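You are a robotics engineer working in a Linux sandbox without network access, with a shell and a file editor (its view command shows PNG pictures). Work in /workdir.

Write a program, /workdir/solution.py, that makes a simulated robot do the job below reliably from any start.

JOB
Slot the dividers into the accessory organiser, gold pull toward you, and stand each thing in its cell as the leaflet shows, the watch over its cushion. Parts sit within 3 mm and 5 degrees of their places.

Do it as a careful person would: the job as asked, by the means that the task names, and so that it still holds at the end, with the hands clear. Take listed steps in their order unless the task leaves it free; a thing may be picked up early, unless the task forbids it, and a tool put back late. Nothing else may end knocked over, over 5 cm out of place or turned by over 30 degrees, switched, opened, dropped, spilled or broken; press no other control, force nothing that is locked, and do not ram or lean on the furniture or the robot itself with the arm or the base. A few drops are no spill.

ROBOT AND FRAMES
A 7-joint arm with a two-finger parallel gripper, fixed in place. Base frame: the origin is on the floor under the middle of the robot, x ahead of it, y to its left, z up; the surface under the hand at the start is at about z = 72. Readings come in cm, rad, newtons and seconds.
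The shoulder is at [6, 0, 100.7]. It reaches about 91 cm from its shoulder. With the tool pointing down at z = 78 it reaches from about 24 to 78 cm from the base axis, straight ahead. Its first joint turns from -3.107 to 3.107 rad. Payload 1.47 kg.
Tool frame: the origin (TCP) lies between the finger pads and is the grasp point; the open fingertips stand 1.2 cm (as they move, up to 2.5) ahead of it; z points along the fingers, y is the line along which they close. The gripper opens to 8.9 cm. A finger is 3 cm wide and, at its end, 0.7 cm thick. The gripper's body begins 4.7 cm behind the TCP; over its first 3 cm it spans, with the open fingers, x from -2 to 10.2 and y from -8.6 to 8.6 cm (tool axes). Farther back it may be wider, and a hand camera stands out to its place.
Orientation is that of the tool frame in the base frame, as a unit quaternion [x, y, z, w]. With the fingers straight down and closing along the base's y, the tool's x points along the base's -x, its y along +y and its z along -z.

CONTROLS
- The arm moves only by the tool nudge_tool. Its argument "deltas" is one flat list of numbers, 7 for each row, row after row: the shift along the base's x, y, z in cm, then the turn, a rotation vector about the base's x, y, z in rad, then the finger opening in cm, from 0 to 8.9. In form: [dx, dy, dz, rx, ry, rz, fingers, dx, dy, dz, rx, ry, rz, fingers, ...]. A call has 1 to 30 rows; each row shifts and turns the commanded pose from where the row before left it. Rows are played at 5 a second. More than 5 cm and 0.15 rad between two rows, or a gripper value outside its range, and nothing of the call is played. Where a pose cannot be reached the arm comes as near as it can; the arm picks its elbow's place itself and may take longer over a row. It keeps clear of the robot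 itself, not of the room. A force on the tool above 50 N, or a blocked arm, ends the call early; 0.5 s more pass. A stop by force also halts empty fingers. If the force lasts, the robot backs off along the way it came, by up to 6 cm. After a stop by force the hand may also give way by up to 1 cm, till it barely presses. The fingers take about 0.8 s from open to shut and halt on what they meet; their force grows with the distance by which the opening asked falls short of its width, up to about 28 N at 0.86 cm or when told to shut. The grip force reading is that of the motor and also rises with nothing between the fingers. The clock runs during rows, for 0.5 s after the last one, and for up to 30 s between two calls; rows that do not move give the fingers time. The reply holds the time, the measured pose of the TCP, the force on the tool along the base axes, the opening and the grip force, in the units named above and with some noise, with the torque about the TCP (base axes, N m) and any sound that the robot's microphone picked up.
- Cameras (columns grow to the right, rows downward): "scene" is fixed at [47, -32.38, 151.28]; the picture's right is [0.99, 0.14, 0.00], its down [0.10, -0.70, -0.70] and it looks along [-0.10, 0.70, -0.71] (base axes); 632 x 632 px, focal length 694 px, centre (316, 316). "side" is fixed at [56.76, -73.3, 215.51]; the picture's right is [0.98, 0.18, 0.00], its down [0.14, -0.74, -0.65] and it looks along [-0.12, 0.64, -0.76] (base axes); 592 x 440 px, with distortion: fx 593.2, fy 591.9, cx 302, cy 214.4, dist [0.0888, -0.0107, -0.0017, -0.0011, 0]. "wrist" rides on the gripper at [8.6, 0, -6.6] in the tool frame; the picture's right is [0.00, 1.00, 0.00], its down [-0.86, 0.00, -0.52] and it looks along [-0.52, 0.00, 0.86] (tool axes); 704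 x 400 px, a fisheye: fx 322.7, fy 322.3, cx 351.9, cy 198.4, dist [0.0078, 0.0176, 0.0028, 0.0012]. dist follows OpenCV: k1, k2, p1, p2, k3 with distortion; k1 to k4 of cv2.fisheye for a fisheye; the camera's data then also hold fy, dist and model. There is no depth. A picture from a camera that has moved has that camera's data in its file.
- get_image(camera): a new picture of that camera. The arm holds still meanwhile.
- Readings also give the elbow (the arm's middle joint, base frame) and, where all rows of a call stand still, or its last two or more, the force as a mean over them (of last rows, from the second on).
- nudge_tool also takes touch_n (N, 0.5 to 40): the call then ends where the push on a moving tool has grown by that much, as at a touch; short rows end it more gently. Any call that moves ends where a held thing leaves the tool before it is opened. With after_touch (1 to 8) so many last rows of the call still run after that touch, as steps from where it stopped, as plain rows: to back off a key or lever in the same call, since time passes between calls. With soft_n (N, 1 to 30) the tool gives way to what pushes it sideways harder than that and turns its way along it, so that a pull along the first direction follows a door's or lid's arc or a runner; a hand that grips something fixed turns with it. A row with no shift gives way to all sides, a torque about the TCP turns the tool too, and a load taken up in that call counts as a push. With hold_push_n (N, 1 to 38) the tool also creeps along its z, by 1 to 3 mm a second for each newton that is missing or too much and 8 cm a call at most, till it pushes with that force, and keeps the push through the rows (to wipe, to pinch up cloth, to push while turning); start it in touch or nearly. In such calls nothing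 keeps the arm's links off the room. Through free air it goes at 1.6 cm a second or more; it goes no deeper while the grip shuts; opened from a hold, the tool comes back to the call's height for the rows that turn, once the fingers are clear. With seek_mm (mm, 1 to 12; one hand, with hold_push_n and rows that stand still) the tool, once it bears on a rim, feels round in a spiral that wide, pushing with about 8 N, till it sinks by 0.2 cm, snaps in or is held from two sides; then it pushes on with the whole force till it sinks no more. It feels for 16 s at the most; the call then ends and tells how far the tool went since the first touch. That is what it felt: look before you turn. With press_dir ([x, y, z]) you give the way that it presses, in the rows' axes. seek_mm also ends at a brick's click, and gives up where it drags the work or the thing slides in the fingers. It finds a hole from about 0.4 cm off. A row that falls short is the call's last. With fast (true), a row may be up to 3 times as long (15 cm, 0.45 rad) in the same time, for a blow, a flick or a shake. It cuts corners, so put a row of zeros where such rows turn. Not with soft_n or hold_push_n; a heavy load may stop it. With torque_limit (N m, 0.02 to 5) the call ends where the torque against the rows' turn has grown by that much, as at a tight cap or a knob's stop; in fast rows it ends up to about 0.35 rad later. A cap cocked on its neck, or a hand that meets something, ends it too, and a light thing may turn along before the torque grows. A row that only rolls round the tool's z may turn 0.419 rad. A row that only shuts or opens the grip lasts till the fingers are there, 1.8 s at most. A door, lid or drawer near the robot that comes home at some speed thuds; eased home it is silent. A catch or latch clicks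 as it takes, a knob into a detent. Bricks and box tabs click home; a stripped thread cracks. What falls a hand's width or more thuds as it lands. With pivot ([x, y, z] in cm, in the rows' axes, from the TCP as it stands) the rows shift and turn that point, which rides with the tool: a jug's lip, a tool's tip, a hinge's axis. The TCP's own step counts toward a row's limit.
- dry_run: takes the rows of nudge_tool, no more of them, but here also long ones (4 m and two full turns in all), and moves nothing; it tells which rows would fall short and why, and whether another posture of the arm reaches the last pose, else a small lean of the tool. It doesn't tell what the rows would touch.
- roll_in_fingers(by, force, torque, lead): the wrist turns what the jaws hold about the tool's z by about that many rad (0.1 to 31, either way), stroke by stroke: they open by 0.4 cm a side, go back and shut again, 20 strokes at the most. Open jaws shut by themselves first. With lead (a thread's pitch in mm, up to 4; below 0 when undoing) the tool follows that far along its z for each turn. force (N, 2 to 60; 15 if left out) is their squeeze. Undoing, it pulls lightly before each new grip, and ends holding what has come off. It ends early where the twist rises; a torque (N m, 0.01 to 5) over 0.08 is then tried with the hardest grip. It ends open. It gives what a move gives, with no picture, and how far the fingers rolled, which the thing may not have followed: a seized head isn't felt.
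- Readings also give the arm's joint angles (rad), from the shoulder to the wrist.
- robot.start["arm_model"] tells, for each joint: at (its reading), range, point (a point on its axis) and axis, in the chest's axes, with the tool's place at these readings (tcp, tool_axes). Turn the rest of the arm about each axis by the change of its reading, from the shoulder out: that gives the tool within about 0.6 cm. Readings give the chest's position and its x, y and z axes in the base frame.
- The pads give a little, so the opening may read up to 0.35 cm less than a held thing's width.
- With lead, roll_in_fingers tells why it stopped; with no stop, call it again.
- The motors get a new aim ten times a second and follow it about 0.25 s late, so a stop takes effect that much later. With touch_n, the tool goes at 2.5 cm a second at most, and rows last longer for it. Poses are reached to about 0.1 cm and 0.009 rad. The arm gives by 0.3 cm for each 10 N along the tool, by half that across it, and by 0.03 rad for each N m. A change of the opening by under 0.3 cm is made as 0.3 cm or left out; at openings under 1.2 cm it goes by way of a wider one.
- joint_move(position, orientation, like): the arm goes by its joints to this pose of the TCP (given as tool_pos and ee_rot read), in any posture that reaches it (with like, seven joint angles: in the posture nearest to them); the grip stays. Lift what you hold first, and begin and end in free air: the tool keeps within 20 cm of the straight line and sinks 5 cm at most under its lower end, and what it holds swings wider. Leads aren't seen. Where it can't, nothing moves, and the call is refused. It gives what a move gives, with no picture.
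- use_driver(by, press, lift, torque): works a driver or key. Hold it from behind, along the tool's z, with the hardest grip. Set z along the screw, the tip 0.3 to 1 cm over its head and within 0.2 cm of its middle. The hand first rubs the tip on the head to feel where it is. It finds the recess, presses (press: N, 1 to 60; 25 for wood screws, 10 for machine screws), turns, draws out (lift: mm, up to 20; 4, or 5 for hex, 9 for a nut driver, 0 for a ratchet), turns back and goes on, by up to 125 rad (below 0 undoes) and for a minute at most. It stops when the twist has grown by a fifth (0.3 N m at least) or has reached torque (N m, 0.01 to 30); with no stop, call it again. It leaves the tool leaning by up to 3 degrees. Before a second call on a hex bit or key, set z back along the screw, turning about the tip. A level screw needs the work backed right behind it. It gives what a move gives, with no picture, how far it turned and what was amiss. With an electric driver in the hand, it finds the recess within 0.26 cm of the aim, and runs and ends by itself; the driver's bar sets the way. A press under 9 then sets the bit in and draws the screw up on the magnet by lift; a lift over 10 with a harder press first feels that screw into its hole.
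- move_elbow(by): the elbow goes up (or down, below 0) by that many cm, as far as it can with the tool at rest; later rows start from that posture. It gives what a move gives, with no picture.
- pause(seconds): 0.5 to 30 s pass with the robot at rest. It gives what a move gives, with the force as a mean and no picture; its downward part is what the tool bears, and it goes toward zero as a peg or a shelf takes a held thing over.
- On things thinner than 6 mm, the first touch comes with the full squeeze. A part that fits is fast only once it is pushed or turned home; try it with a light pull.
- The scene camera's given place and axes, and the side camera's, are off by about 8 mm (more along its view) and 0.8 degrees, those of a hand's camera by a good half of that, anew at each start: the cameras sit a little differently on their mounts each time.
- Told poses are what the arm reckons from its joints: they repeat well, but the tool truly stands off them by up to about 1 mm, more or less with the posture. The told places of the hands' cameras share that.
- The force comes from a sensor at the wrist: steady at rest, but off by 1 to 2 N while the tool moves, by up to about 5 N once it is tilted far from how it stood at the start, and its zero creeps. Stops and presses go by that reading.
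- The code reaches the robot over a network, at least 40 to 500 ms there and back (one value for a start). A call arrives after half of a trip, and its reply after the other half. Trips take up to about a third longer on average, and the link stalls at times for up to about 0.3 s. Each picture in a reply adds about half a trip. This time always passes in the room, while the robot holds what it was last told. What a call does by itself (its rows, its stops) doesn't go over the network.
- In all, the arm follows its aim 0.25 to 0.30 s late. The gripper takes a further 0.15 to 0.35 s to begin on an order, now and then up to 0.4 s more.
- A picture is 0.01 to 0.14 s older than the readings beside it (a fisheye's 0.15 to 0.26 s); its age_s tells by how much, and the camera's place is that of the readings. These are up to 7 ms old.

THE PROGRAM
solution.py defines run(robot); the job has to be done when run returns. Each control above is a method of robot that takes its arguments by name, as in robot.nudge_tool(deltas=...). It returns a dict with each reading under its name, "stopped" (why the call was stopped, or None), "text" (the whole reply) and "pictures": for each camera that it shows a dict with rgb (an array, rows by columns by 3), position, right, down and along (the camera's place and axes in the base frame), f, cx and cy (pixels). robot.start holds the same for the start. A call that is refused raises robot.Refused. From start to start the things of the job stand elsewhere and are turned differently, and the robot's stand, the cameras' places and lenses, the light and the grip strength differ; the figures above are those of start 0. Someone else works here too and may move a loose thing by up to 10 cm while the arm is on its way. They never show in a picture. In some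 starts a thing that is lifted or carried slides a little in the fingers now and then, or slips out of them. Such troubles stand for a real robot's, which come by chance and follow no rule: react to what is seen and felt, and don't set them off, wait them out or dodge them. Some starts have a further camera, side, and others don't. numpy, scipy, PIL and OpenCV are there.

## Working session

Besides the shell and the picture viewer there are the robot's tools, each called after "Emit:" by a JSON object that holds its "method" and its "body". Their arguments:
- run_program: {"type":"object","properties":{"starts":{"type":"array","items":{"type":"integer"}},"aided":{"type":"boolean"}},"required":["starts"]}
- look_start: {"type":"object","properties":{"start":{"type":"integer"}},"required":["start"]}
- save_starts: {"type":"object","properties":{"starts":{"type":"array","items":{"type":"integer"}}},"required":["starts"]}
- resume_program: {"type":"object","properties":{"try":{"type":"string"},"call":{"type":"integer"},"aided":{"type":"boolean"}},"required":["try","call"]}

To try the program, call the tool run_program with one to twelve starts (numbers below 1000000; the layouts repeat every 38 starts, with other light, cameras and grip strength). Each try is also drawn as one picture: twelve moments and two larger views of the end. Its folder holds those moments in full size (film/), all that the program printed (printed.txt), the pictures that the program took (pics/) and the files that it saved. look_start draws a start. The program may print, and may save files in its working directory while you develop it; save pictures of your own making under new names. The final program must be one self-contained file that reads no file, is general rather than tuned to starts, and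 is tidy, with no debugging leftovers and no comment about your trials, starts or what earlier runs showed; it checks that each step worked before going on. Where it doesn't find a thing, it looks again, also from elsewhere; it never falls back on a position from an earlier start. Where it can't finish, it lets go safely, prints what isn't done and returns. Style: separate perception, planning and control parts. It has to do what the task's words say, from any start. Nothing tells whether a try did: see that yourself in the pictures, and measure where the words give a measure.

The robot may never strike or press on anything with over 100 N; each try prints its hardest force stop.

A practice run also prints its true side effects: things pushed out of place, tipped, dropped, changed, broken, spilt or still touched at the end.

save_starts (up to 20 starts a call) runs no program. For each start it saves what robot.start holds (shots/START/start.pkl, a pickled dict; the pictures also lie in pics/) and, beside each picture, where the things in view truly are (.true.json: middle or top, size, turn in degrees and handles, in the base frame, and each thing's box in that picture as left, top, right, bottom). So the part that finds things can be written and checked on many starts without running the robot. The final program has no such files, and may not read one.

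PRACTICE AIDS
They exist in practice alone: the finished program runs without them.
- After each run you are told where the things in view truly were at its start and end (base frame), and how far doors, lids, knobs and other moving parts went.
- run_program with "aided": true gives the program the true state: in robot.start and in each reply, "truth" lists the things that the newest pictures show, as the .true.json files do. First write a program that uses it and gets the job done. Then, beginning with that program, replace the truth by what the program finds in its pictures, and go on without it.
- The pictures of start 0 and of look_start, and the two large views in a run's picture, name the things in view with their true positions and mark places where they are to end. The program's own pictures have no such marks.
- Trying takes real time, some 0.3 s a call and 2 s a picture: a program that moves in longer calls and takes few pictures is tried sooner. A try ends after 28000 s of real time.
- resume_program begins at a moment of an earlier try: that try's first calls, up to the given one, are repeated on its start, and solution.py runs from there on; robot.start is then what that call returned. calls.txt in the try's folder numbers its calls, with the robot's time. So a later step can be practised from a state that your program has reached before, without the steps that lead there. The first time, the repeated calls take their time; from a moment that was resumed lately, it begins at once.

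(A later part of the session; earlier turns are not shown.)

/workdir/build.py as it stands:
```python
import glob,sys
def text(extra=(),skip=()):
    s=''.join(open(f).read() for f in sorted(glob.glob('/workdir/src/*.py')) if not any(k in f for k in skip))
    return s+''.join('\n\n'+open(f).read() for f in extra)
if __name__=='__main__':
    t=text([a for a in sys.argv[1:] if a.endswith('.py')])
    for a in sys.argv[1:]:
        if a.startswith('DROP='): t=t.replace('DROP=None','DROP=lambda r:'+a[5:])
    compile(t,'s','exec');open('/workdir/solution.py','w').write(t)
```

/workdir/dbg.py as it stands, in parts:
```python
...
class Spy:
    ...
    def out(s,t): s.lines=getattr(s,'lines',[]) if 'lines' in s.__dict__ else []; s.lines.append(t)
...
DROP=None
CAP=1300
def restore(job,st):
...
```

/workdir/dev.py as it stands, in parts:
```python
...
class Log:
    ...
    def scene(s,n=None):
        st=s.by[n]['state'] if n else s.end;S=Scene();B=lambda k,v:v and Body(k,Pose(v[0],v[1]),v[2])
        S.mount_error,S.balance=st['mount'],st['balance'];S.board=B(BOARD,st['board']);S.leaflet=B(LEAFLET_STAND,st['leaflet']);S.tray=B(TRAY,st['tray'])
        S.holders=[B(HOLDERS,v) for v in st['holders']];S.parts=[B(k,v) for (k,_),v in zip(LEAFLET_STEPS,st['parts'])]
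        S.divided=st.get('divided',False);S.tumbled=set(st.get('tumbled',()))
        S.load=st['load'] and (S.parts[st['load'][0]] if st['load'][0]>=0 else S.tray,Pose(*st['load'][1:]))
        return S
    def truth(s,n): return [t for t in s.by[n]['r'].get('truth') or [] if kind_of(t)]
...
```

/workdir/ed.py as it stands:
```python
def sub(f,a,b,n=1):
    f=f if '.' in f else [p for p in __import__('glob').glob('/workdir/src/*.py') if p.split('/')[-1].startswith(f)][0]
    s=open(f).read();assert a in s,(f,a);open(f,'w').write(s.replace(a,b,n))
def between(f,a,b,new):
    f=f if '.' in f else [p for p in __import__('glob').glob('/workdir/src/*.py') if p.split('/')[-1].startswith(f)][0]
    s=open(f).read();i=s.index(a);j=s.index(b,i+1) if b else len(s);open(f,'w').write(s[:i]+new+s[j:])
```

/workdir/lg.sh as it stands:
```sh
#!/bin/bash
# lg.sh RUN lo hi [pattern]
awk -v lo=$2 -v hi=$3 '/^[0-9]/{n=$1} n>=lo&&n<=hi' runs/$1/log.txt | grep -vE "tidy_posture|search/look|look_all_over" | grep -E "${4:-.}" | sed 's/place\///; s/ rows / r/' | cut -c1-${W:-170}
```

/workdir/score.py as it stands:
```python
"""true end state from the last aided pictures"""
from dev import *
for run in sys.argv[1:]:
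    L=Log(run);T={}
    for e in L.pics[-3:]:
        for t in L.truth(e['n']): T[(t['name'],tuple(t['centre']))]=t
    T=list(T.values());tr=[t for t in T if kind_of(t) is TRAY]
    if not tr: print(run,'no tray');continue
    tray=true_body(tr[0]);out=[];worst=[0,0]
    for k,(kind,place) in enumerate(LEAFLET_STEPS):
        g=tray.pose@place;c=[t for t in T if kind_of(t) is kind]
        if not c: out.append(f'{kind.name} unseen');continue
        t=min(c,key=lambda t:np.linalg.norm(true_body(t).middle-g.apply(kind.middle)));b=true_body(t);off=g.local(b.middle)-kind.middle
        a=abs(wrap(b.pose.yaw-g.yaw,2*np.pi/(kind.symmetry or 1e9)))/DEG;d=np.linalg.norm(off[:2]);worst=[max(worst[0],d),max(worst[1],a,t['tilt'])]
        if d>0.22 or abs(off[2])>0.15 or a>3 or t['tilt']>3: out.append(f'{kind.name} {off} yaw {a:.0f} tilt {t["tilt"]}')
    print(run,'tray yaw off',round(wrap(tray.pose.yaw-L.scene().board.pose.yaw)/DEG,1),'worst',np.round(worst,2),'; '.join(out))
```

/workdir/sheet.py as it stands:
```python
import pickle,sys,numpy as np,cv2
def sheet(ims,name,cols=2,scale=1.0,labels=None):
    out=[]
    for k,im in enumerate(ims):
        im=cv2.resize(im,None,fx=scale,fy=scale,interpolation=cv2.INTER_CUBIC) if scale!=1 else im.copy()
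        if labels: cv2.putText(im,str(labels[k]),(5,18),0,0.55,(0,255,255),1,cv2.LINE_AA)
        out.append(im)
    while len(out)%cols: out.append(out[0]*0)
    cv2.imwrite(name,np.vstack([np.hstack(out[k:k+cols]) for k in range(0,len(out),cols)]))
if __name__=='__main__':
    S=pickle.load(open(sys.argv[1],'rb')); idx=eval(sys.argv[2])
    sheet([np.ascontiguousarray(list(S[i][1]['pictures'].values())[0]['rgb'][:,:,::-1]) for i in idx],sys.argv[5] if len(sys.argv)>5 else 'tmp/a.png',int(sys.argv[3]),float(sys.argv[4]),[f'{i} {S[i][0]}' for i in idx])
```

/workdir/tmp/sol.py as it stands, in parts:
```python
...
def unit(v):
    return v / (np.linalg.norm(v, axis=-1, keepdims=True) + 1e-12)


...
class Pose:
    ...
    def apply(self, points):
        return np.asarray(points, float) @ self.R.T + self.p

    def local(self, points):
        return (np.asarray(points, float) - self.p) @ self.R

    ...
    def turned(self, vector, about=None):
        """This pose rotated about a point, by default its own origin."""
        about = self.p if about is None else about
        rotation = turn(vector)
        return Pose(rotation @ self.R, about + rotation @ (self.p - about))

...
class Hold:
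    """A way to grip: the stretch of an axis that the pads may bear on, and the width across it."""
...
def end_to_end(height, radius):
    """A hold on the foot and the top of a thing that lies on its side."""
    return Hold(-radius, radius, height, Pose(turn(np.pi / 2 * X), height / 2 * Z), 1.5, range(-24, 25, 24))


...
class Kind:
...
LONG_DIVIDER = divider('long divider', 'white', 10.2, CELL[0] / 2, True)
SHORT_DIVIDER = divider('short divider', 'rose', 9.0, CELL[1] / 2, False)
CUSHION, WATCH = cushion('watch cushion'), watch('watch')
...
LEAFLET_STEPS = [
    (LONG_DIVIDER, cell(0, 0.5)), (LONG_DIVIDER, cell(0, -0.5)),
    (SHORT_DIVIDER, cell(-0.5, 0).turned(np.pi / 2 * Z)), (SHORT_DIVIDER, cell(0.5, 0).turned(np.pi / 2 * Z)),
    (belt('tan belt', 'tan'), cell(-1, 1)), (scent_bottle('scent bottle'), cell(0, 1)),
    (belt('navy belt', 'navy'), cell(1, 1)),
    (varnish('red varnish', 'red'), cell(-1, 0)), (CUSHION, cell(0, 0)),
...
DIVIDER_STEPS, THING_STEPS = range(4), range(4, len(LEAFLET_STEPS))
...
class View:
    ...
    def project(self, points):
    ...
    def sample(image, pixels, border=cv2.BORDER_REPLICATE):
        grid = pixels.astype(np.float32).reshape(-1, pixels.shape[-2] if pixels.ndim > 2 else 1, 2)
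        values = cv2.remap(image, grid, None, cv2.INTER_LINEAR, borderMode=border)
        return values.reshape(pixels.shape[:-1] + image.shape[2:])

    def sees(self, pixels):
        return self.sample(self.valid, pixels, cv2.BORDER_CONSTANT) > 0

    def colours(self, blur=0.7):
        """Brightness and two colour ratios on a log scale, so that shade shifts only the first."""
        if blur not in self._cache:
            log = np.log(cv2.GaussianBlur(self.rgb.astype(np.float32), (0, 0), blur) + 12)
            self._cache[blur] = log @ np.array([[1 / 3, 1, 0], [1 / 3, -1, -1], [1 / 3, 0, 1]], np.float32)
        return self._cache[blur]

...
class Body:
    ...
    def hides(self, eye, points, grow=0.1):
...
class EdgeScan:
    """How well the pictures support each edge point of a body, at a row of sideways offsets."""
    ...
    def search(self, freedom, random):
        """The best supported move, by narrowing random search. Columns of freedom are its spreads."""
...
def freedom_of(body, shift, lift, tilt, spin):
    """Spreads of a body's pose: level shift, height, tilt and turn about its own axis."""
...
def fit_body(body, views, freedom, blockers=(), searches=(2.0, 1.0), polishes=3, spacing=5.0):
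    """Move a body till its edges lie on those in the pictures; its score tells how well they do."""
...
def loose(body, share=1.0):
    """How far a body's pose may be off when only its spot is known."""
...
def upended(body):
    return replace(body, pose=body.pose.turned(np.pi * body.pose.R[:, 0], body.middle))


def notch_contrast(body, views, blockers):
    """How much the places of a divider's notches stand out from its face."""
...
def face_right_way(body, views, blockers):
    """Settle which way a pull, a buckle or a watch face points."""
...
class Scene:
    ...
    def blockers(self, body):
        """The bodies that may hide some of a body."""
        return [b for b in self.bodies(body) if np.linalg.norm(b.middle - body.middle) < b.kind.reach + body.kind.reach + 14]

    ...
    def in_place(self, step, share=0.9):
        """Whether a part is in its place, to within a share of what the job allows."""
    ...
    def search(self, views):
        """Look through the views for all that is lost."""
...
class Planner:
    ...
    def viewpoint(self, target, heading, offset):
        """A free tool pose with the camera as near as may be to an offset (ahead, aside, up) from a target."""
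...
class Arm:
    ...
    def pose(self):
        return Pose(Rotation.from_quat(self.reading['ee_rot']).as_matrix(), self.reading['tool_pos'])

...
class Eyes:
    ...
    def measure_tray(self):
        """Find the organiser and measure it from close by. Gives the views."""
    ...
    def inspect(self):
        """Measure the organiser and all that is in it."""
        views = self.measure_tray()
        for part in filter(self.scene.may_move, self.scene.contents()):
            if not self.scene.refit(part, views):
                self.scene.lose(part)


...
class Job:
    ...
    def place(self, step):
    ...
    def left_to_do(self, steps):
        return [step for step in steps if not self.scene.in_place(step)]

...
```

View /workdir/tmp/a.png

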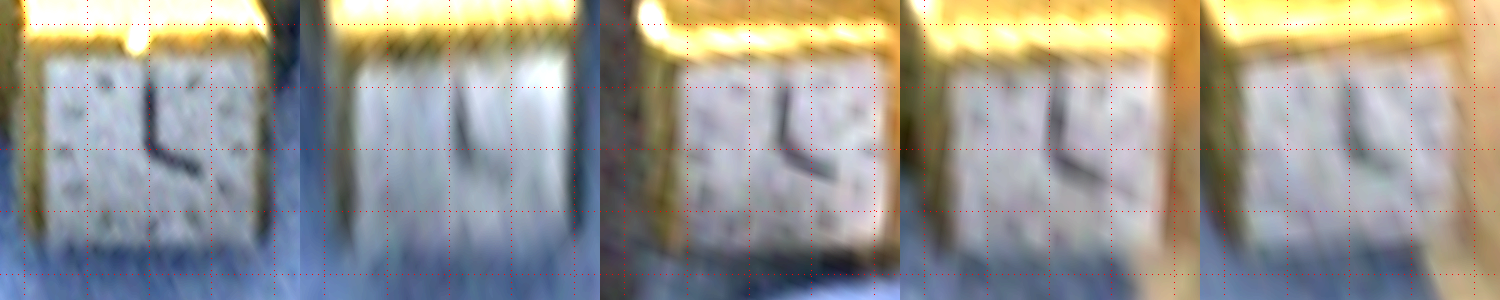

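```bash
cd /workdir && cat > tmp/ed1.py <<'EOF'
import sys; sys.path.insert(0,'/workdir')
from ed import sub, between
sub('b_', '''    notches: list = field(default_factory=list)  # a divider's: their middles
''', '''    plate: bool = False
    streaks: list = field(default_factory=list)  # upright ones that tell which edge is up: middle and half length
''')
sub('b_', '''        self.plate = bool(self.notches)
''', '')
sub('b_', '''[Hold(0.2, 1.8, 4.9), end_to_end(1.8, 2.4)], bore=2.15)''', '''[Hold(0.2, 1.8, 4.9), end_to_end(1.8, 2.4)],
                bore=2.15, drum=True, streaks=[(np.array([0, -2.9, 1.2]), 0.14)])  # its minute hand''')
sub('b_', '''    return Kind(name, solids, [], 2, holds, notches=[np.array([x, 0, np.mean(cut)]) for x in (-notch_at, notch_at)])''',
'''    notches = [(np.array([x, side, np.mean(cut)]), 0.3) for x in (-notch_at, notch_at) for side in y]
    return Kind(name, solids, [], 2, holds, plate=True, streaks=notches)''')
sub('b_', '''DIVIDER_STEPS, THING_STEPS = range(4), range(4, len(LEAFLET_STEPS))
''', '''DIVIDER_STEPS, THING_STEPS = range(4), range(4, len(LEAFLET_STEPS))
RESTS_ON = {SHORT_DIVIDER: LONG_DIVIDER, WATCH: CUSHION}
''')
between('e_', 'def upended(body):', 'def face_right_way', '''def upended(body):
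    return replace(body, pose=body.pose.turned(np.pi * body.pose.R[:, 1], body.middle))


def streak_contrast(body, views, blockers):
    """How much the places of a divider's notches or of the watch's minute hand stand out."""
    contrasts = [0.05]
    for view, (middle, half) in itertools.product(views, body.kind.streaks):
        facing = unit(body.pose.local(view.eye) - middle)[1] * np.sign(middle[1])
        points = body.pose.apply(middle + half * (np.array([-1, 0, 1])[:, None, None] * Z + np.linspace(-3, 3, 13)[:, None] * X))
        pixels = view.project(points)
        if facing > 0.25 and view.sees(pixels).all() and not any(
                b.hides(view.eye, points[1] + 0.35 * unit(view.eye - points[1])).any() for b in blockers):
            shade = view.sample(view.colours(), pixels).mean(0) * EdgeScan.CONTRAST
            contrasts.append(np.sqrt(((shade[4:9] - shade[0]) * (shade[4:9] - shade[-1])).sum(1).max(initial=0)))
    return np.mean(contrasts)


def right_way_up(body, views, blockers):
    """Settle which end is up, of a part whose ends look much alike."""
    other = upended(body)
    if not body.kind.streaks:
        other = face_right_way(fit_body(other, views, loose(other, 0.4), blockers, (1.2,), 3, 4.0), views, blockers)
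        return other if other.score > body.score + 0.05 else body
    if streak_contrast(other, views, blockers) < 1.3 * streak_contrast(body, views, blockers):
        return body
    return fit_body(other, views, loose(other, 0.3), blockers, (), 3, 3.0)


''')
between('e_', '''    if body.kind.plate:
        other = upended(body)
        if notch_contrast''', '''    if body.kind.symmetry != 1:''', '''    if body.kind.plate:
        return right_way_up(body, views, blockers)
''')
sub('e_', 'max(notch_contrast(b,', 'max(streak_contrast(b,')
sub('e_', 'not (kind.drum or kind.bore)', 'not kind.drum')
between('f_', '''            other = face_right_way(fit_body(upended(fit)''', '''            # Only in the open''', '''            fit = right_way_up(fit, views, blockers)
''')
sub('i_', '''        poses = [self.viewpoint(body.middle, heading, np.array(o, float)) for o in offsets]
''', '''        poses = [self.viewpoint(body.middle, heading, np.array(o, float)) for o in offsets]
        if body.kind is WATCH and self.scene.parts.index(body) in self.scene.tumbled:
            dial = np.arctan2(-body.pose.R[1, 1], -body.pose.R[0, 1])
            poses += [self.viewpoint(body.middle, dial, np.array([15.0, side, 16.0])) for side in (-4, 4)]
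''')
sub('k_', '''            if scene.tray is None or self.tray_in_doubt:
                self.measure_tray()
            if scene.parts[step] is None or scene.search_due:
                self.search()
            if (part := scene.parts[step]) and scene.tray:
''', '''            if scene.parts[step] is None or scene.search_due:
                self.search()
            if scene.tray is None or self.tray_in_doubt:
                self.inspect()
            if part := scene.parts[step]:
''')
sub('k_', '''        if scene.in_place(step, 0.65):
            return True
''', '''        awaited = [LEAFLET_STEPS[k][0] for k in self.left_to_do(range(step))]
        if scene.in_place(step, 0.65) or RESTS_ON.get(LEAFLET_STEPS[step][0]) in awaited:
            return True
''')
sub('k_', '''    def place(self, step):
''', '''    def place(self, step):
        """Make the next move of a step. Tells whether there is none, or none before an earlier step is redone."""
''')
EOF
python3 tmp/ed1.py; grep -n "notch" src/*.py | grep -v "^src/b_"; cat > tmp/q2.py <<'EOF'
import sys; sys.path.insert(0,'/workdir')
from dev import *
for run in ('022_start109','022_start110','022_start111','014_start57','014_start45','015_start101'):
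    L=Log(run);out=[]
    for e in L.pics:
        S=L.scene(e['n']);b=S.parts[13]
        T=[t for t in L.truth(e['n']) if 'bangle' in t['name']]
        if not b or not T or S.load or np.linalg.norm(b.middle-T[0]['centre'])>0.6: continue
        d=b.pose.local(e['cam']['position'])-(0,-2.9,0.9);q=-unit(d)[1]/np.linalg.norm(d)**2*1000
        if q>0.7:
            v=L.view(e['n']);B=S.blockers(b);b=fit_body(b,[v],freedom_of(b,0.2,0.01,0,0.05),B,(1.0,),3,3.0)
            c=[2*streak_contrast(x,[v],B)-0.05 for x in (b,upended(b))]
            if abs(c[0]-0.05)>1e-6: out.append(f"q{q:.1f} t{T[0]['tilt']} {c[0]:.2f}/{c[1]:.2f}")
    print(run,out)
EOF
python3 tmp/q2.py
```

```text
src/e_find.py:181:        """What speaks against a fit: it doubles a known part, sinks into the ground or shows no notches."""
src/e_find.py:241:    """How much the places of a divider's notches or of the watch's minute hand stand out."""
src/k_job.py:189:        crossing divider's notches at 1.5 cm, or higher by as much as the divider has slid in the fingers.
022_start109 ['q1.0 t0 0.21/0.11', 'q0.7 t0 0.13/0.12', 'q0.7 t0 0.14/0.04', 'q1.1 t0 0.30/0.00', 'q0.7 t0 0.19/0.00', 'q0.8 t0 0.12/0.11', 'q1.1 t0 0.26/0.08', 'q0.9 t0 0.18/0.02', 'q1.3 t0 0.27/0.06', 'q0.9 t0 0.16/0.12', 'q0.9 t0 0.11/0.02', 'q0.7 t0 0.16/0.06', 'q0.9 t0 0.17/0.11']
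022_start110 ['q1.0 t0 0.23/0.07', 'q1.4 t0 0.30/0.09', 'q0.7 t0 0.19/0.05', 'q0.7 t0 0.13/0.04', 'q0.7 t0 0.09/0.00']
022_start111 []
014_start57 ['q0.9 t0 0.16/0.07', 'q0.8 t0 0.16/0.06', 'q0.8 t0 0.18/0.06', 'q1.5 t0 0.31/0.04', 'q0.8 t0 0.19/0.07', 'q1.0 t0 0.22/0.03', 'q1.0 t0 0.20/0.05', 'q0.8 t0 0.12/0.06', 'q0.8 t0 0.19/0.05', 'q1.2 t0 0.23/0.06', 'q0.9 t0 0.19/0.08', 'q0.9 t0 0.00/0.07', 'q0.9 t0 0.22/0.00', 'q0.9 t0 0.28/0.10']
014_start45 ['q0.8 t0 0.12/0.09', 'q0.8 t0 0.23/0.10', 'q0.7 t0 0.12/0.00', 'q0.7 t0 0.16/0.06', 'q1.0 t0 0.12/0.06', 'q1.1 t0 0.30/0.05', 'q0.8 t0 0.15/0.06', 'q0.8 t0 0.14/0.05', 'q0.9 t0 0.24/0.11', 'q0.9 t0 0.25/0.00', 'q0.9 t0 0.20/0.04']
015_start101 ['q1.0 t0 0.19/0.11', 'q0.8 t0 0.15/0.03', 'q0.7 t0 0.15/0.05', 'q1.1 t0 0.23/0.06', 'q0.7 t0 0.15/0.04', 'q1.3 t0 0.19/0.06', 'q1.0 t0 0.16/0.06', 'q0.7 t0 0.10/0.06', 'q1.0 t0 0.20/0.02', 'q1.0 t0 0.18/0.06']
```

```bash
cd /workdir && sed -i 's/^CAP=1300/CAP=1700/' dbg.py && python3 build.py dbg.py "DROP=[13,*r.choice(range(4,13),6,replace=False)]" && cp -r src tmp/src_023
```

```text
(no output)
```

Emit:
{"method": "run_program", "body": {"starts": [112,113,114], "aided": true}}

```text
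start 112: the program ran to its end; ended at 2873 s after 1227 calls; force stops 0; side effects: ao navy belt on the floor; ao watch on the floor; picture: runs/023_start112/film.png
truly, at the start (base frame, cm): accessory organiser middle [25.3, 53.6, 75.0], turned -45.0 degrees; long divider middle [-1.8, 66.1, 74.4], turned -45.0 degrees; short divider middle [2.8, 70.7, 74.4], turned -45.0 degrees; long divider middle [7.4, 75.3, 74.4], turned -45.0 degrees; short divider middle [12.0, 79.9, 74.4], turned -45.0 degrees; coiled tan belt middle [51.4, 19.0, 74.9], turned 50.0 degrees; amber scent bottle middle [37.5, 34.5, 76.5], turned -91.0 degrees; coiled navy belt middle [22.7, 30.7, 74.6], turned 10.0 degrees; red nail varnish middle [29.0, 36.7, 76.5], turned 171.0 degrees; watch cushion middle [58.5, 33.1, 75.9], turned -131.0 degrees; white nail varnish middle [56.7, 53.1, 75.6], turned 36.0 degrees; purple ring case middle [56.4, 12.7, 74.3], turned 36.0 degrees; green balm pot middle [41.6, 14.4, 75.2], turned -17.0 degrees; teal ring case middle [40.1, 48.0, 75.2], turned 135.0 degrees; gold bangle watch middle [35.4, 21.4, 73.8], turned 126.0 degrees; blue felt board middle [25.1, 53.4, 73.0], turned -45.0 degrees
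truly, at the end (base frame, cm): accessory organiser middle [25.2, 53.6, 75.0], turned -45.0 degrees; long divider middle [23.4, 51.9, 75.7], turned -45.0 degrees; short divider middle [23.2, 56.5, 75.7], turned -135.0 degrees; long divider middle [27.8, 56.2, 75.7], turned 135.0 degrees; short divider middle [28.1, 51.5, 75.7], turned -135.0 degrees; coiled tan belt middle [25.2, 63.3, 76.2], turned -44.0 degrees; amber scent bottle middle [30.0, 58.3, 77.8], turned -45.0 degrees; coiled navy belt middle [30.5, 2.9, 2.5], turned 92.0 degrees; red nail varnish middle [20.8, 58.8, 77.8], turned 137.0 degrees; watch cushion middle [25.8, 53.9, 77.2], turned -116.0 degrees; white nail varnish middle [30.6, 49.2, 77.8], turned 16.0 degrees; purple ring case middle [21.8, 49.0, 76.2], turned 49.0 degrees; green balm pot middle [41.6, 14.4, 75.2], turned -17.0 degrees; teal ring case middle [26.2, 44.7, 76.5], turned -45.0 degrees; gold bangle watch middle [25.5, 7.5, 2.4], turned 16.0 degrees; blue felt board middle [25.1, 53.4, 73.0], turned -45.0 degrees
<drop tan belt 211> [214] tan belt: it slipped out of the fingers
<drop navy belt 334> [337] navy belt: it slipped out of the fingers
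[384] navy belt: there is no way to move it
[395] navy belt: there is no way to move it
<drop red varnish 415> [418] red varnish: it slipped out of the fingers
<drop white varnish 543> [546] white varnish: it slipped out of the fingers
<drop purple ring case 646> [649] purple ring case: it slipped out of the fingers
[696] purple ring case: there is no way to move it
[707] purple ring case: there is no way to move it
[720] balm pot: there is no way to move it
[735] balm pot: there is no way to move it
<drop watch 782> [785] watch: it slipped out of the fingers
[834] watch: there is no way to move it
[849] watch: there is no way to move it
[890] navy belt: there is no way to move it
[901] navy belt: there is no way to move it
[912] purple ring case: there is no way to move it
[963] purple ring case: there is no way to move it
[976] balm pot: there is no way to move it
[991] balm pot: there is no way to move it
[1008] watch: there is no way to move it
[1057] watch: there is no way to move it
[1094] navy belt: there is no way to move it
[1105] navy belt: there is no way to move it
[1116] purple ring case: there is no way to move it
[1127] purple ring case: there is no way to move it
[1140] balm pot: there is no way to move it
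[1155] balm pot: there is no way to move it
[1172] watch: there is no way to move it
[1219] watch: there is no way to move it
Not in place: navy belt, purple ring case, balm pot, watch
calls 1227 time 2873 cpu 1435

start 113: the program ran to its end; ended at 2726 s after 1329 calls; force stops 0; side effects: none; picture: runs/023_start113/film.png
truly, at the start (base frame, cm): accessory organiser middle [32.1, 35.0, 75.0], turned -38.0 degrees; long divider middle [12.0, 54.1, 74.4], turned -46.0 degrees; short divider middle [16.7, 58.6, 74.4], turned -46.0 degrees; long divider middle [21.3, 63.1, 74.4], turned -46.0 degrees; short divider middle [26.0, 67.6, 74.4], turned -46.0 degrees; coiled tan belt middle [63.5, 9.8, 74.9], turned -92.0 degrees; amber scent bottle middle [75.0, 26.7, 76.5], turned 136.0 degrees; coiled navy belt middle [45.0, 20.6, 74.9], turned 45.0 degrees; red nail varnish middle [81.6, 11.7, 75.6], turned -32.0 degrees; watch cushion middle [59.4, -3.5, 75.4], turned 178.0 degrees; white nail varnish middle [68.2, 0.5, 75.6], turned 56.0 degrees; purple ring case middle [60.6, 35.5, 75.2], turned 90.0 degrees; green balm pot middle [52.7, 15.9, 75.2], turned 139.0 degrees; teal ring case middle [67.6, 17.7, 75.2], turned -9.0 degrees; gold bangle watch middle [48.3, 9.1, 73.8], turned 44.0 degrees; blue felt board middle [38.7, 40.9, 73.0], turned -46.0 degrees
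truly, at the end (base frame, cm): accessory organiser middle [38.8, 41.2, 75.0], turned -46.0 degrees; long divider middle [37.0, 39.5, 75.7], turned 134.0 degrees; short divider middle [41.7, 39.2, 75.7], turned -136.0 degrees; long divider middle [41.5, 43.8, 75.7], turned 134.0 degrees; short divider middle [36.9, 44.1, 75.7], turned -136.0 degrees; coiled tan belt middle [38.8, 50.9, 76.2], turned -45.0 degrees; amber scent bottle middle [43.6, 45.9, 77.8], turned -46.0 degrees; coiled navy belt middle [48.6, 40.9, 76.2], turned -46.0 degrees; red nail varnish middle [34.5, 46.8, 77.8], turned -161.0 degrees; watch cushion middle [39.1, 41.7, 77.2], turned -84.0 degrees; white nail varnish middle [44.2, 36.5, 77.8], turned 113.0 degrees; purple ring case middle [30.0, 42.4, 76.5], turned 44.0 degrees; green balm pot middle [34.7, 37.4, 76.5], turned 12.0 degrees; teal ring case middle [39.5, 32.5, 76.5], turned 134.0 degrees; gold bangle watch middle [39.0, 41.5, 78.3], turned -46.0 degrees; blue felt board middle [38.7, 40.9, 73.0], turned -46.0 degrees
<drop tan belt 235> [238] tan belt: it slipped out of the fingers
[310] tan belt: it slipped out of the fingers
<drop navy belt 430> [433] navy belt: it slipped out of the fingers
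<drop red varnish 508> [511] red varnish: it slipped out of the fingers
<drop white varnish 613> [616] white varnish: it slipped out of the fingers
[694] white varnish: something is in the way at its place
<drop purple ring case 801> [804] purple ring case: it slipped out of the fingers
<drop balm pot 1014> [1017] balm pot: it slipped out of the fingers
[1170] watch: it slipped out of the fingers
<drop watch 1228> [1231] watch: it slipped out of the fingers
Everything is in its place.
calls 1329 time 2726 cpu 288

start 114: the program ran to its end; ended at 2036 s after 1137 calls; force stops 0; side effects: none; picture: runs/023_start114/film.png
truly, at the start (base frame, cm): accessory organiser middle [35.7, 53.8, 75.0], turned 44.0 degrees; long divider middle [5.3, 59.0, 74.4], turned -45.0 degrees; short divider middle [9.9, 63.6, 74.4], turned -45.0 degrees; long divider middle [14.5, 68.2, 74.4], turned -45.0 degrees; short divider middle [19.1, 72.8, 74.4], turned -45.0 degrees; coiled tan belt middle [48.7, 22.6, 74.9], turned -124.0 degrees; amber scent bottle middle [43.0, 36.0, 76.5], turned 10.0 degrees; coiled navy belt middle [62.6, 22.2, 74.9], turned -40.0 degrees; red nail varnish middle [39.2, 16.5, 76.5], turned 7.0 degrees; watch cushion middle [52.0, 7.6, 75.9], turned 62.0 degrees; white nail varnish middle [64.5, 33.2, 76.5], turned 161.0 degrees; purple ring case middle [64.4, 13.1, 74.7], turned -159.0 degrees; green balm pot middle [32.7, 20.6, 74.9], turned 86.0 degrees; teal ring case middle [63.4, 41.8, 74.7], turned 5.0 degrees; gold bangle watch middle [45.2, 11.2, 73.8], turned -54.0 degrees; blue felt board middle [32.2, 46.3, 73.0], turned -45.0 degrees
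truly, at the end (base frame, cm): accessory organiser middle [31.1, 48.1, 75.0], turned -45.0 degrees; long divider middle [33.8, 50.8, 75.7], turned 135.0 degrees; short divider middle [34.1, 46.1, 75.7], turned -135.0 degrees; long divider middle [29.5, 46.4, 75.7], turned -45.0 degrees; short divider middle [29.1, 51.1, 75.7], turned -135.0 degrees; coiled tan belt middle [31.0, 57.9, 76.2], turned -45.0 degrees; amber scent bottle middle [35.9, 53.0, 77.8], turned -135.0 degrees; coiled navy belt middle [40.9, 48.0, 76.2], turned -45.0 degrees; red nail varnish middle [26.6, 53.6, 77.8], turned -63.0 degrees; watch cushion middle [31.7, 48.5, 77.2], turned 23.0 degrees; white nail varnish middle [36.7, 43.6, 77.8], turned 176.0 degrees; purple ring case middle [22.2, 49.2, 76.5], turned 45.0 degrees; green balm pot middle [27.2, 44.0, 76.5], turned -95.0 degrees; teal ring case middle [32.2, 39.2, 76.5], turned 45.0 degrees; gold bangle watch middle [31.3, 48.4, 78.3], turned -44.0 degrees; blue felt board middle [32.2, 46.4, 73.0], turned -45.0 degrees
[213] tan belt: the grip is wrong
<drop scent bottle 290> [293] scent bottle: it slipped out of the fingers
<drop red varnish 424> [427] red varnish: it slipped out of the fingers
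<drop watch cushion 527> [530] watch cushion: it slipped out of the fingers
<drop purple ring case 648> [651] purple ring case: it slipped out of the fingers
<drop balm pot 776> [779] balm pot: it slipped out of the fingers
<drop teal ring case 922> [925] teal ring case: it slipped out of the fingers
<drop watch 1047> [1050] watch: it slipped out of the fingers
Everything is in its place.
calls 1137 time 2036 cpu 207
```

```bash
cd /workdir; python3 score.py 023_start113 023_start114; cat > tr2.py <<'EOF'
"""tr2.py RUN name lo hi: true poses of a thing as they change"""
import sys
from dev import *
L=Log(sys.argv[1]);last=None;B=L.scene().board.pose
for e in L.pics:
    t=[(x['centre'],x['yaw'],x['tilt']) for x in L.truth(e['n']) if sys.argv[2] in x['name']]
    if t and t!=last and int(sys.argv[3])<=e['n']<=int(sys.argv[4]): print(e['n'],round(e['r'].get('time',0)),t,B.local(t[0][0]).round(1));last=t
EOF
W=200 ./lg.sh 023_start112 325 397 "transfer|TROUBLE|refit navy|search|INJECT|place/travel|^33"; python3 tr2.py 023_start112 navy 320 1227;  W=200 ./lg.sh 023_start112 640 736 "transfer|TROUBLE|refit purp|search|INJECT|place/travel"; python3 tr2.py 023_start112 purple 640 1227; W=200 ./lg.sh 023_start112 775 850 "transfer|TROUBLE|refit watch T|search|INJECT|place/travel|^78"; python3 tr2.py 023_start112 bangle 770 1227
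```

```text
023_start113 tray yaw off -0.0 worst [0.26 1.  ] teal ring case [-0.26  0.01  0.03] yaw 0 tilt 0
023_start114 tray yaw off -0.1 worst [0.19 1.  ] 
330 688s take/reach_in/feel r14 p 22.06 30.09 77.93 F -0.1 -0.6 0.1 M 0.08 -0.02 0.00 w 7.21 g 0 
331 690s take/grip r1 p 22.05 30.11 77.94 F -0.3 -0.7 0.8 M 0.09 0.01 0.00 w 4.96 g 24 
333 692s go r5 p 22.06 30.04 79.89 F 0.4 -0.3 -0.2 M 0.02 0.07 0.00 w 4.96 g 24 
334 694s go r4 p 22.04 30.04 87.64 F 0.3 -0.5 -0.7 M 0.07 0.04 0.01 w 4.96 g 24 
    # INJECT navy belt row 1 of 17
336 698s travel r17 p 25.60 36.44 90.47 F 0.4 -0.6 0.2 M 0.08 0.06 0.01 w 3.96 g 0 the held thing left the tool
337 699s travel/check_load r3 p 25.60 36.44 90.47 F 0.4 -0.7 0.2 M 0.09 0.06 0.01 w 3.96 g 0 
    # TROUBLE ('it slipped out of the fingers',)
338 700s come_clear/go r1 p 25.60 36.44 90.47 F 0.5 -0.6 0.3 M 0.07 0.08 0.01 w 3.96 g 0 
    # search 0.90 1.08 1.04 1.05 1.05 1.09 0.85 0.56 1.04 0.92 1.09 1.01 1.00 1.03 0.89 (10.1s)
    # refit navy belt True score 0.86 mid [39.82, 71.72, 74.46] yaw -179.7 tilt 70.8 (0.6s)
    # TROUBLE ('there is no way to move it',)
    # refit navy belt True score 0.81 mid [38.93, 72.66, 74.67] yaw -175.0 tilt 29.8 (0.7s)
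    # TROUBLE ('there is no way to move it',)
321 0 [([22.7, 30.7, 74.6], 10.0, 16)] [ 14.4 -17.7   1.9]
332 0 [([22.7, 30.8, 74.6], 10.0, 17)] [ 14.3 -17.6   1.9]
342 0 [([30.5, 2.9, 2.5], 92.0, 90)] [ 39.5 -31.9 -70.2]
    # INJECT purple ring case row 19 of 26
648 1327s travel r26 p 18.13 52.92 87.37 F 0.6 -1.3 0.7 M 0.20 0.09 -0.02 w 2.99 g 0 the held thing left the tool
649 1329s travel/check_load r3 p 18.13 52.92 87.37 F 0.6 -1.3 0.7 M 0.20 0.10 -0.02 w 2.99 g 0 
    # TROUBLE ('it slipped out of the fingers',)
    # search 0.87 1.08 1.04 1.05 1.05 1.08 0.84 0.81 0.76 1.01 0.81 1.00 1.00 1.03 0.89 (3.1s)
    # refit purple ring case True score 1.17 mid [21.79, 48.91, 76.21] yaw 138.4 tilt 91.0 (0.1s)
    # refit purple ring case True score 0.99 mid [21.86, 48.9, 76.19] yaw 138.6 tilt 92.2 (0.1s)
    # TROUBLE ('there is no way to move it',)
    # refit purple ring case True score 1.19 mid [21.81, 48.91, 76.24] yaw 139.3 tilt 91.4 (0.1s)
    # refit purple ring case True score 1.03 mid [21.85, 48.89, 76.16] yaw 137.7 tilt 92.1 (0.1s)
    # TROUBLE ('there is no way to move it',)
    # refit purple ring case True score 1.18 mid [21.8, 48.9, 76.21] yaw 137.9 tilt 90.8 (0.0s)
    # TROUBLE ('there is no way to move it',)
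    # refit purple ring case True score 1.19 mid [21.79, 48.92, 76.21] yaw 138.0 tilt 91.0 (0.0s)
    # TROUBLE ('there is no way to move it',)
644 0 [([56.5, 12.7, 74.3], 36.0, 0)] [51.  -6.6  1.6]
654 0 [([21.8, 49.0, 76.2], 49.0, 90)] [ 0.8 -5.4  3.5]
781 1664s go r5 p 35.19 21.29 77.52 F 0.5 -1.4 0.0 M 0.22 0.08 -0.02 w 4.88 g 25 
782 1666s go r4 p 35.16 21.23 84.35 F 0.2 -1.8 0.3 M 0.28 0.05 -0.01 w 4.88 g 25 
    # INJECT watch row 6 of 30
784 1670s travel r30 p 32.06 32.24 87.28 F 0.7 -1.0 0.6 M 0.16 0.10 -0.01 w 3.93 g 0 the held thing left the tool
785 1672s travel/check_load r3 p 32.06 32.24 87.28 F 0.6 -1.1 0.6 M 0.17 0.10 -0.02 w 3.93 g 0 
    # TROUBLE ('it slipped out of the fingers',)
786 1673s come_clear/go r1 p 32.06 32.24 87.28 F 0.7 -1.2 0.6 M 0.18 0.10 -0.01 w 3.93 g 0 
    # search 0.90 1.08 1.04 1.05 1.05 1.08 0.80 0.81 0.73 1.02 0.86 1.15 1.00 0.92 0.56 (8.8s)
    # refit watch True score 0.50 mid [18.83, 46.8, 75.1] yaw -159.5 tilt 89.5 (0.1s)
    # refit watch True score 0.80 mid [18.89, 46.94, 75.21] yaw 5.2 tilt 81.1 (2.8s)
    # TROUBLE ('there is no way to move it',)
    # refit watch True score 0.71 mid [18.24, 47.95, 75.25] yaw 10.6 tilt 74.8 (2.5s)
    # TROUBLE ('there is no way to move it',)
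771 0 [([35.4, 21.4, 73.8], 126.0, 0)] [ 29.9 -15.3   1.1]
780 0 [([35.4, 21.4, 73.8], 125.0, 0)] [ 29.9 -15.3   1.1]
788 0 [([25.6, 7.5, 2.5], 16.0, 90)] [ 32.8 -32.1 -70.2]
804 0 [([25.6, 7.5, 2.4], 16.0, 90)] [ 32.8 -32.1 -70.3]
824 0 [([25.5, 7.5, 2.4], 16.0, 90)] [ 32.7 -32.1 -70.3]
828 0 [([25.6, 7.5, 2.4], 16.0, 90)] [ 32.8 -32.1 -70.3]
834 0 [([25.5, 7.5, 2.4], 16.0, 90)] [ 32.7 -32.1 -70.3]
837 0 [([25.6, 7.5, 2.4], 16.0, 90)] [ 32.8 -32.1 -70.3]
841 0 [([25.5, 7.5, 2.4], 16.0, 90)] [ 32.7 -32.1 -70.3]
845 0 [([25.6, 7.5, 2.4], 16.0, 90)] [ 32.8 -32.1 -70.3]
856 0 [([25.5, 7.5, 2.4], 16.0, 90)] [ 32.7 -32.1 -70.3]
862 0 [([25.6, 7.5, 2.4], 16.0, 90)] [ 32.8 -32.1 -70.3]
870 0 [([25.5, 7.5, 2.4], 16.0, 90)] [ 32.7 -32.1 -70.3]
872 0 [([25.6, 7.5, 2.4], 16.0, 90)] [ 32.8 -32.1 -70.3]
882 0 [([25.5, 7.5, 2.4], 16.0, 90)] [ 32.7 -32.1 -70.3]
884 0 [([25.6, 7.5, 2.4], 16.0, 90)] [ 32.8 -32.1 -70.3]
886 0 [([25.5, 7.5, 2.4], 16.0, 90)] [ 32.7 -32.1 -70.3]
888 0 [([25.6, 7.5, 2.4], 16.0, 90)] [ 32.8 -32.1 -70.3]
893 0 [([25.5, 7.5, 2.4], 16.0, 90)] [ 32.7 -32.1 -70.3]
895 0 [([25.6, 7.5, 2.4], 16.0, 90)] [ 32.8 -32.1 -70.3]
897 0 [([25.5, 7.5, 2.4], 16.0, 90)] [ 32.7 -32.1 -70.3]
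899 0 [([25.6, 7.5, 2.4], 16.0, 90)] [ 32.8 -32.1 -70.3]
904 0 [([25.5, 7.5, 2.4], 16.0, 90)] [ 32.7 -32.1 -70.3]
906 0 [([25.6, 7.5, 2.4], 16.0, 90)] [ 32.8 -32.1 -70.3]
908 0 [([25.5, 7.5, 2.4], 16.0, 90)] [ 32.7 -32.1 -70.3]
912 0 [([25.6, 7.5, 2.4], 16.0, 90)] [ 32.8 -32.1 -70.3]
919 0 [([25.5, 7.5, 2.4], 16.0, 90)] [ 32.7 -32.1 -70.3]
921 0 [([25.6, 7.5, 2.4], 16.0, 90)] [ 32.8 -32.1 -70.3]
927 0 [([25.5, 7.5, 2.4], 16.0, 90)] [ 32.7 -32.1 -70.3]
929 0 [([25.6, 7.5, 2.4], 16.0, 90)] [ 32.8 -32.1 -70.3]
947 0 [([25.5, 7.5, 2.4], 16.0, 90)] [ 32.7 -32.1 -70.3]
951 0 [([25.6, 7.5, 2.4], 16.0, 90)] [ 32.8 -32.1 -70.3]
957 0 [([25.5, 7.5, 2.4], 16.0, 90)] [ 32.7 -32.1 -70.3]
963 0 [([25.6, 7.5, 2.4], 16.0, 90)] [ 32.8 -32.1 -70.3]
970 0 [([25.5, 7.5, 2.4], 16.0, 90)] [ 32.7 -32.1 -70.3]
974 0 [([25.6, 7.5, 2.4], 16.0, 90)] [ 32.8 -32.1 -70.3]
981 0 [([25.5, 7.5, 2.4], 16.0, 90)] [ 32.7 -32.1 -70.3]
983 0 [([25.6, 7.5, 2.4], 16.0, 90)] [ 32.8 -32.1 -70.3]
985 0 [([25.5, 7.5, 2.4], 16.0, 90)] [ 32.7 -32.1 -70.3]
989 0 [([25.6, 7.5, 2.4], 16.0, 90)] [ 32.8 -32.1 -70.3]
994 0 [([25.5, 7.5, 2.4], 16.0, 90)] [ 32.7 -32.1 -70.3]
996 0 [([25.6, 7.5, 2.4], 16.0, 90)] [ 32.8 -32.1 -70.3]
1000 0 [([25.5, 7.5, 2.4], 16.0, 90)] [ 32.7 -32.1 -70.3]
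1004 0 [([25.6, 7.5, 2.4], 16.0, 90)] [ 32.8 -32.1 -70.3]
1006 0 [([25.5, 7.5, 2.4], 16.0, 90)] [ 32.7 -32.1 -70.3]
1008 0 [([25.6, 7.5, 2.4], 16.0, 90)] [ 32.8 -32.1 -70.3]
1015 0 [([25.5, 7.5, 2.4], 16.0, 90)] [ 32.7 -32.1 -70.3]
1021 0 [([25.6, 7.5, 2.4], 16.0, 90)] [ 32.8 -32.1 -70.3]
1029 0 [([25.5, 7.5, 2.4], 16.0, 90)] [ 32.7 -32.1 -70.3]
1031 0 [([25.6, 7.5, 2.4], 16.0, 90)] [ 32.8 -32.1 -70.3]
1039 0 [([25.5, 7.5, 2.4], 16.0, 90)] [ 32.7 -32.1 -70.3]
1043 0 [([25.6, 7.5, 2.4], 16.0, 90)] [ 32.8 -32.1 -70.3]
1049 0 [([25.5, 7.5, 2.4], 16.0, 90)] [ 32.7 -32.1 -70.3]
1053 0 [([25.6, 7.5, 2.4], 16.0, 90)] [ 32.8 -32.1 -70.3]
1057 0 [([25.5, 7.5, 2.4], 16.0, 90)] [ 32.7 -32.1 -70.3]
1060 0 [([25.6, 7.5, 2.4], 16.0, 90)] [ 32.8 -32.1 -70.3]
1064 0 [([25.5, 7.5, 2.4], 16.0, 90)] [ 32.7 -32.1 -70.3]
1066 0 [([25.6, 7.5, 2.4], 16.0, 90)] [ 32.8 -32.1 -70.3]
1074 0 [([25.5, 7.5, 2.4], 16.0, 90)] [ 32.7 -32.1 -70.3]
1078 0 [([25.6, 7.5, 2.4], 16.0, 90)] [ 32.8 -32.1 -70.3]
1084 0 [([25.5, 7.5, 2.4], 16.0, 90)] [ 32.7 -32.1 -70.3]
1088 0 [([25.6, 7.5, 2.4], 16.0, 90)] [ 32.8 -32.1 -70.3]
1090 0 [([25.5, 7.5, 2.4], 16.0, 90)] [ 32.7 -32.1 -70.3]
1092 0 [([25.6, 7.5, 2.4], 16.0, 90)] [ 32.8 -32.1 -70.3]
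1097 0 [([25.5, 7.5, 2.4], 16.0, 90)] [ 32.7 -32.1 -70.3]
1099 0 [([25.6, 7.5, 2.4], 16.0, 90)] [ 32.8 -32.1 -70.3]
1101 0 [([25.5, 7.5, 2.4], 16.0, 90)] [ 32.7 -32.1 -70.3]
1103 0 [([25.6, 7.5, 2.4], 16.0, 90)] [ 32.8 -32.1 -70.3]
1108 0 [([25.5, 7.5, 2.4], 16.0, 90)] [ 32.7 -32.1 -70.3]
1110 0 [([25.6, 7.5, 2.4], 16.0, 90)] [ 32.8 -32.1 -70.3]
1112 0 [([25.5, 7.5, 2.4], 16.0, 90)] [ 32.7 -32.1 -70.3]
1116 0 [([25.6, 7.5, 2.4], 16.0, 90)] [ 32.8 -32.1 -70.3]
1123 0 [([25.5, 7.5, 2.4], 16.0, 90)] [ 32.7 -32.1 -70.3]
1127 0 [([25.6, 7.5, 2.4], 16.0, 90)] [ 32.8 -32.1 -70.3]
1134 0 [([25.5, 7.5, 2.4], 16.0, 90)] [ 32.7 -32.1 -70.3]
1140 0 [([25.6, 7.5, 2.4], 16.0, 90)] [ 32.8 -32.1 -70.3]
1149 0 [([25.5, 7.5, 2.4], 16.0, 90)] [ 32.7 -32.1 -70.3]
1155 0 [([25.6, 7.5, 2.4], 16.0, 90)] [ 32.8 -32.1 -70.3]
1164 0 [([25.5, 7.5, 2.4], 16.0, 90)] [ 32.7 -32.1 -70.3]
1168 0 [([25.6, 7.5, 2.4], 16.0, 90)] [ 32.8 -32.1 -70.3]
1172 0 [([25.5, 7.5, 2.4], 16.0, 90)] [ 32.7 -32.1 -70.3]
1175 0 [([25.6, 7.5, 2.4], 16.0, 90)] [ 32.8 -32.1 -70.3]
1179 0 [([25.5, 7.5, 2.4], 16.0, 90)] [ 32.7 -32.1 -70.3]
1187 0 [([25.6, 7.5, 2.4], 16.0, 90)] [ 32.8 -32.1 -70.3]
1189 0 [([25.5, 7.5, 2.4], 16.0, 90)] [ 32.7 -32.1 -70.3]
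1191 0 [([25.6, 7.5, 2.4], 16.0, 90)] [ 32.8 -32.1 -70.3]
1195 0 [([25.5, 7.5, 2.4], 16.0, 90)] [ 32.7 -32.1 -70.3]
1197 0 [([25.6, 7.5, 2.4], 16.0, 90)] [ 32.8 -32.1 -70.3]
1199 0 [([25.5, 7.5, 2.4], 16.0, 90)] [ 32.7 -32.1 -70.3]
1205 0 [([25.6, 7.5, 2.4], 16.0, 90)] [ 32.8 -32.1 -70.3]
1209 0 [([25.5, 7.5, 2.4], 16.0, 90)] [ 32.7 -32.1 -70.3]
1215 0 [([25.6, 7.5, 2.4], 16.0, 90)] [ 32.8 -32.1 -70.3]
1217 0 [([25.5, 7.5, 2.4], 16.0, 90)] [ 32.7 -32.1 -70.3]
1219 0 [([25.6, 7.5, 2.4], 16.0, 90)] [ 32.8 -32.1 -70.3]
1226 0 [([25.5, 7.5, 2.4], 16.0, 90)] [ 32.7 -32.1 -70.3]
```

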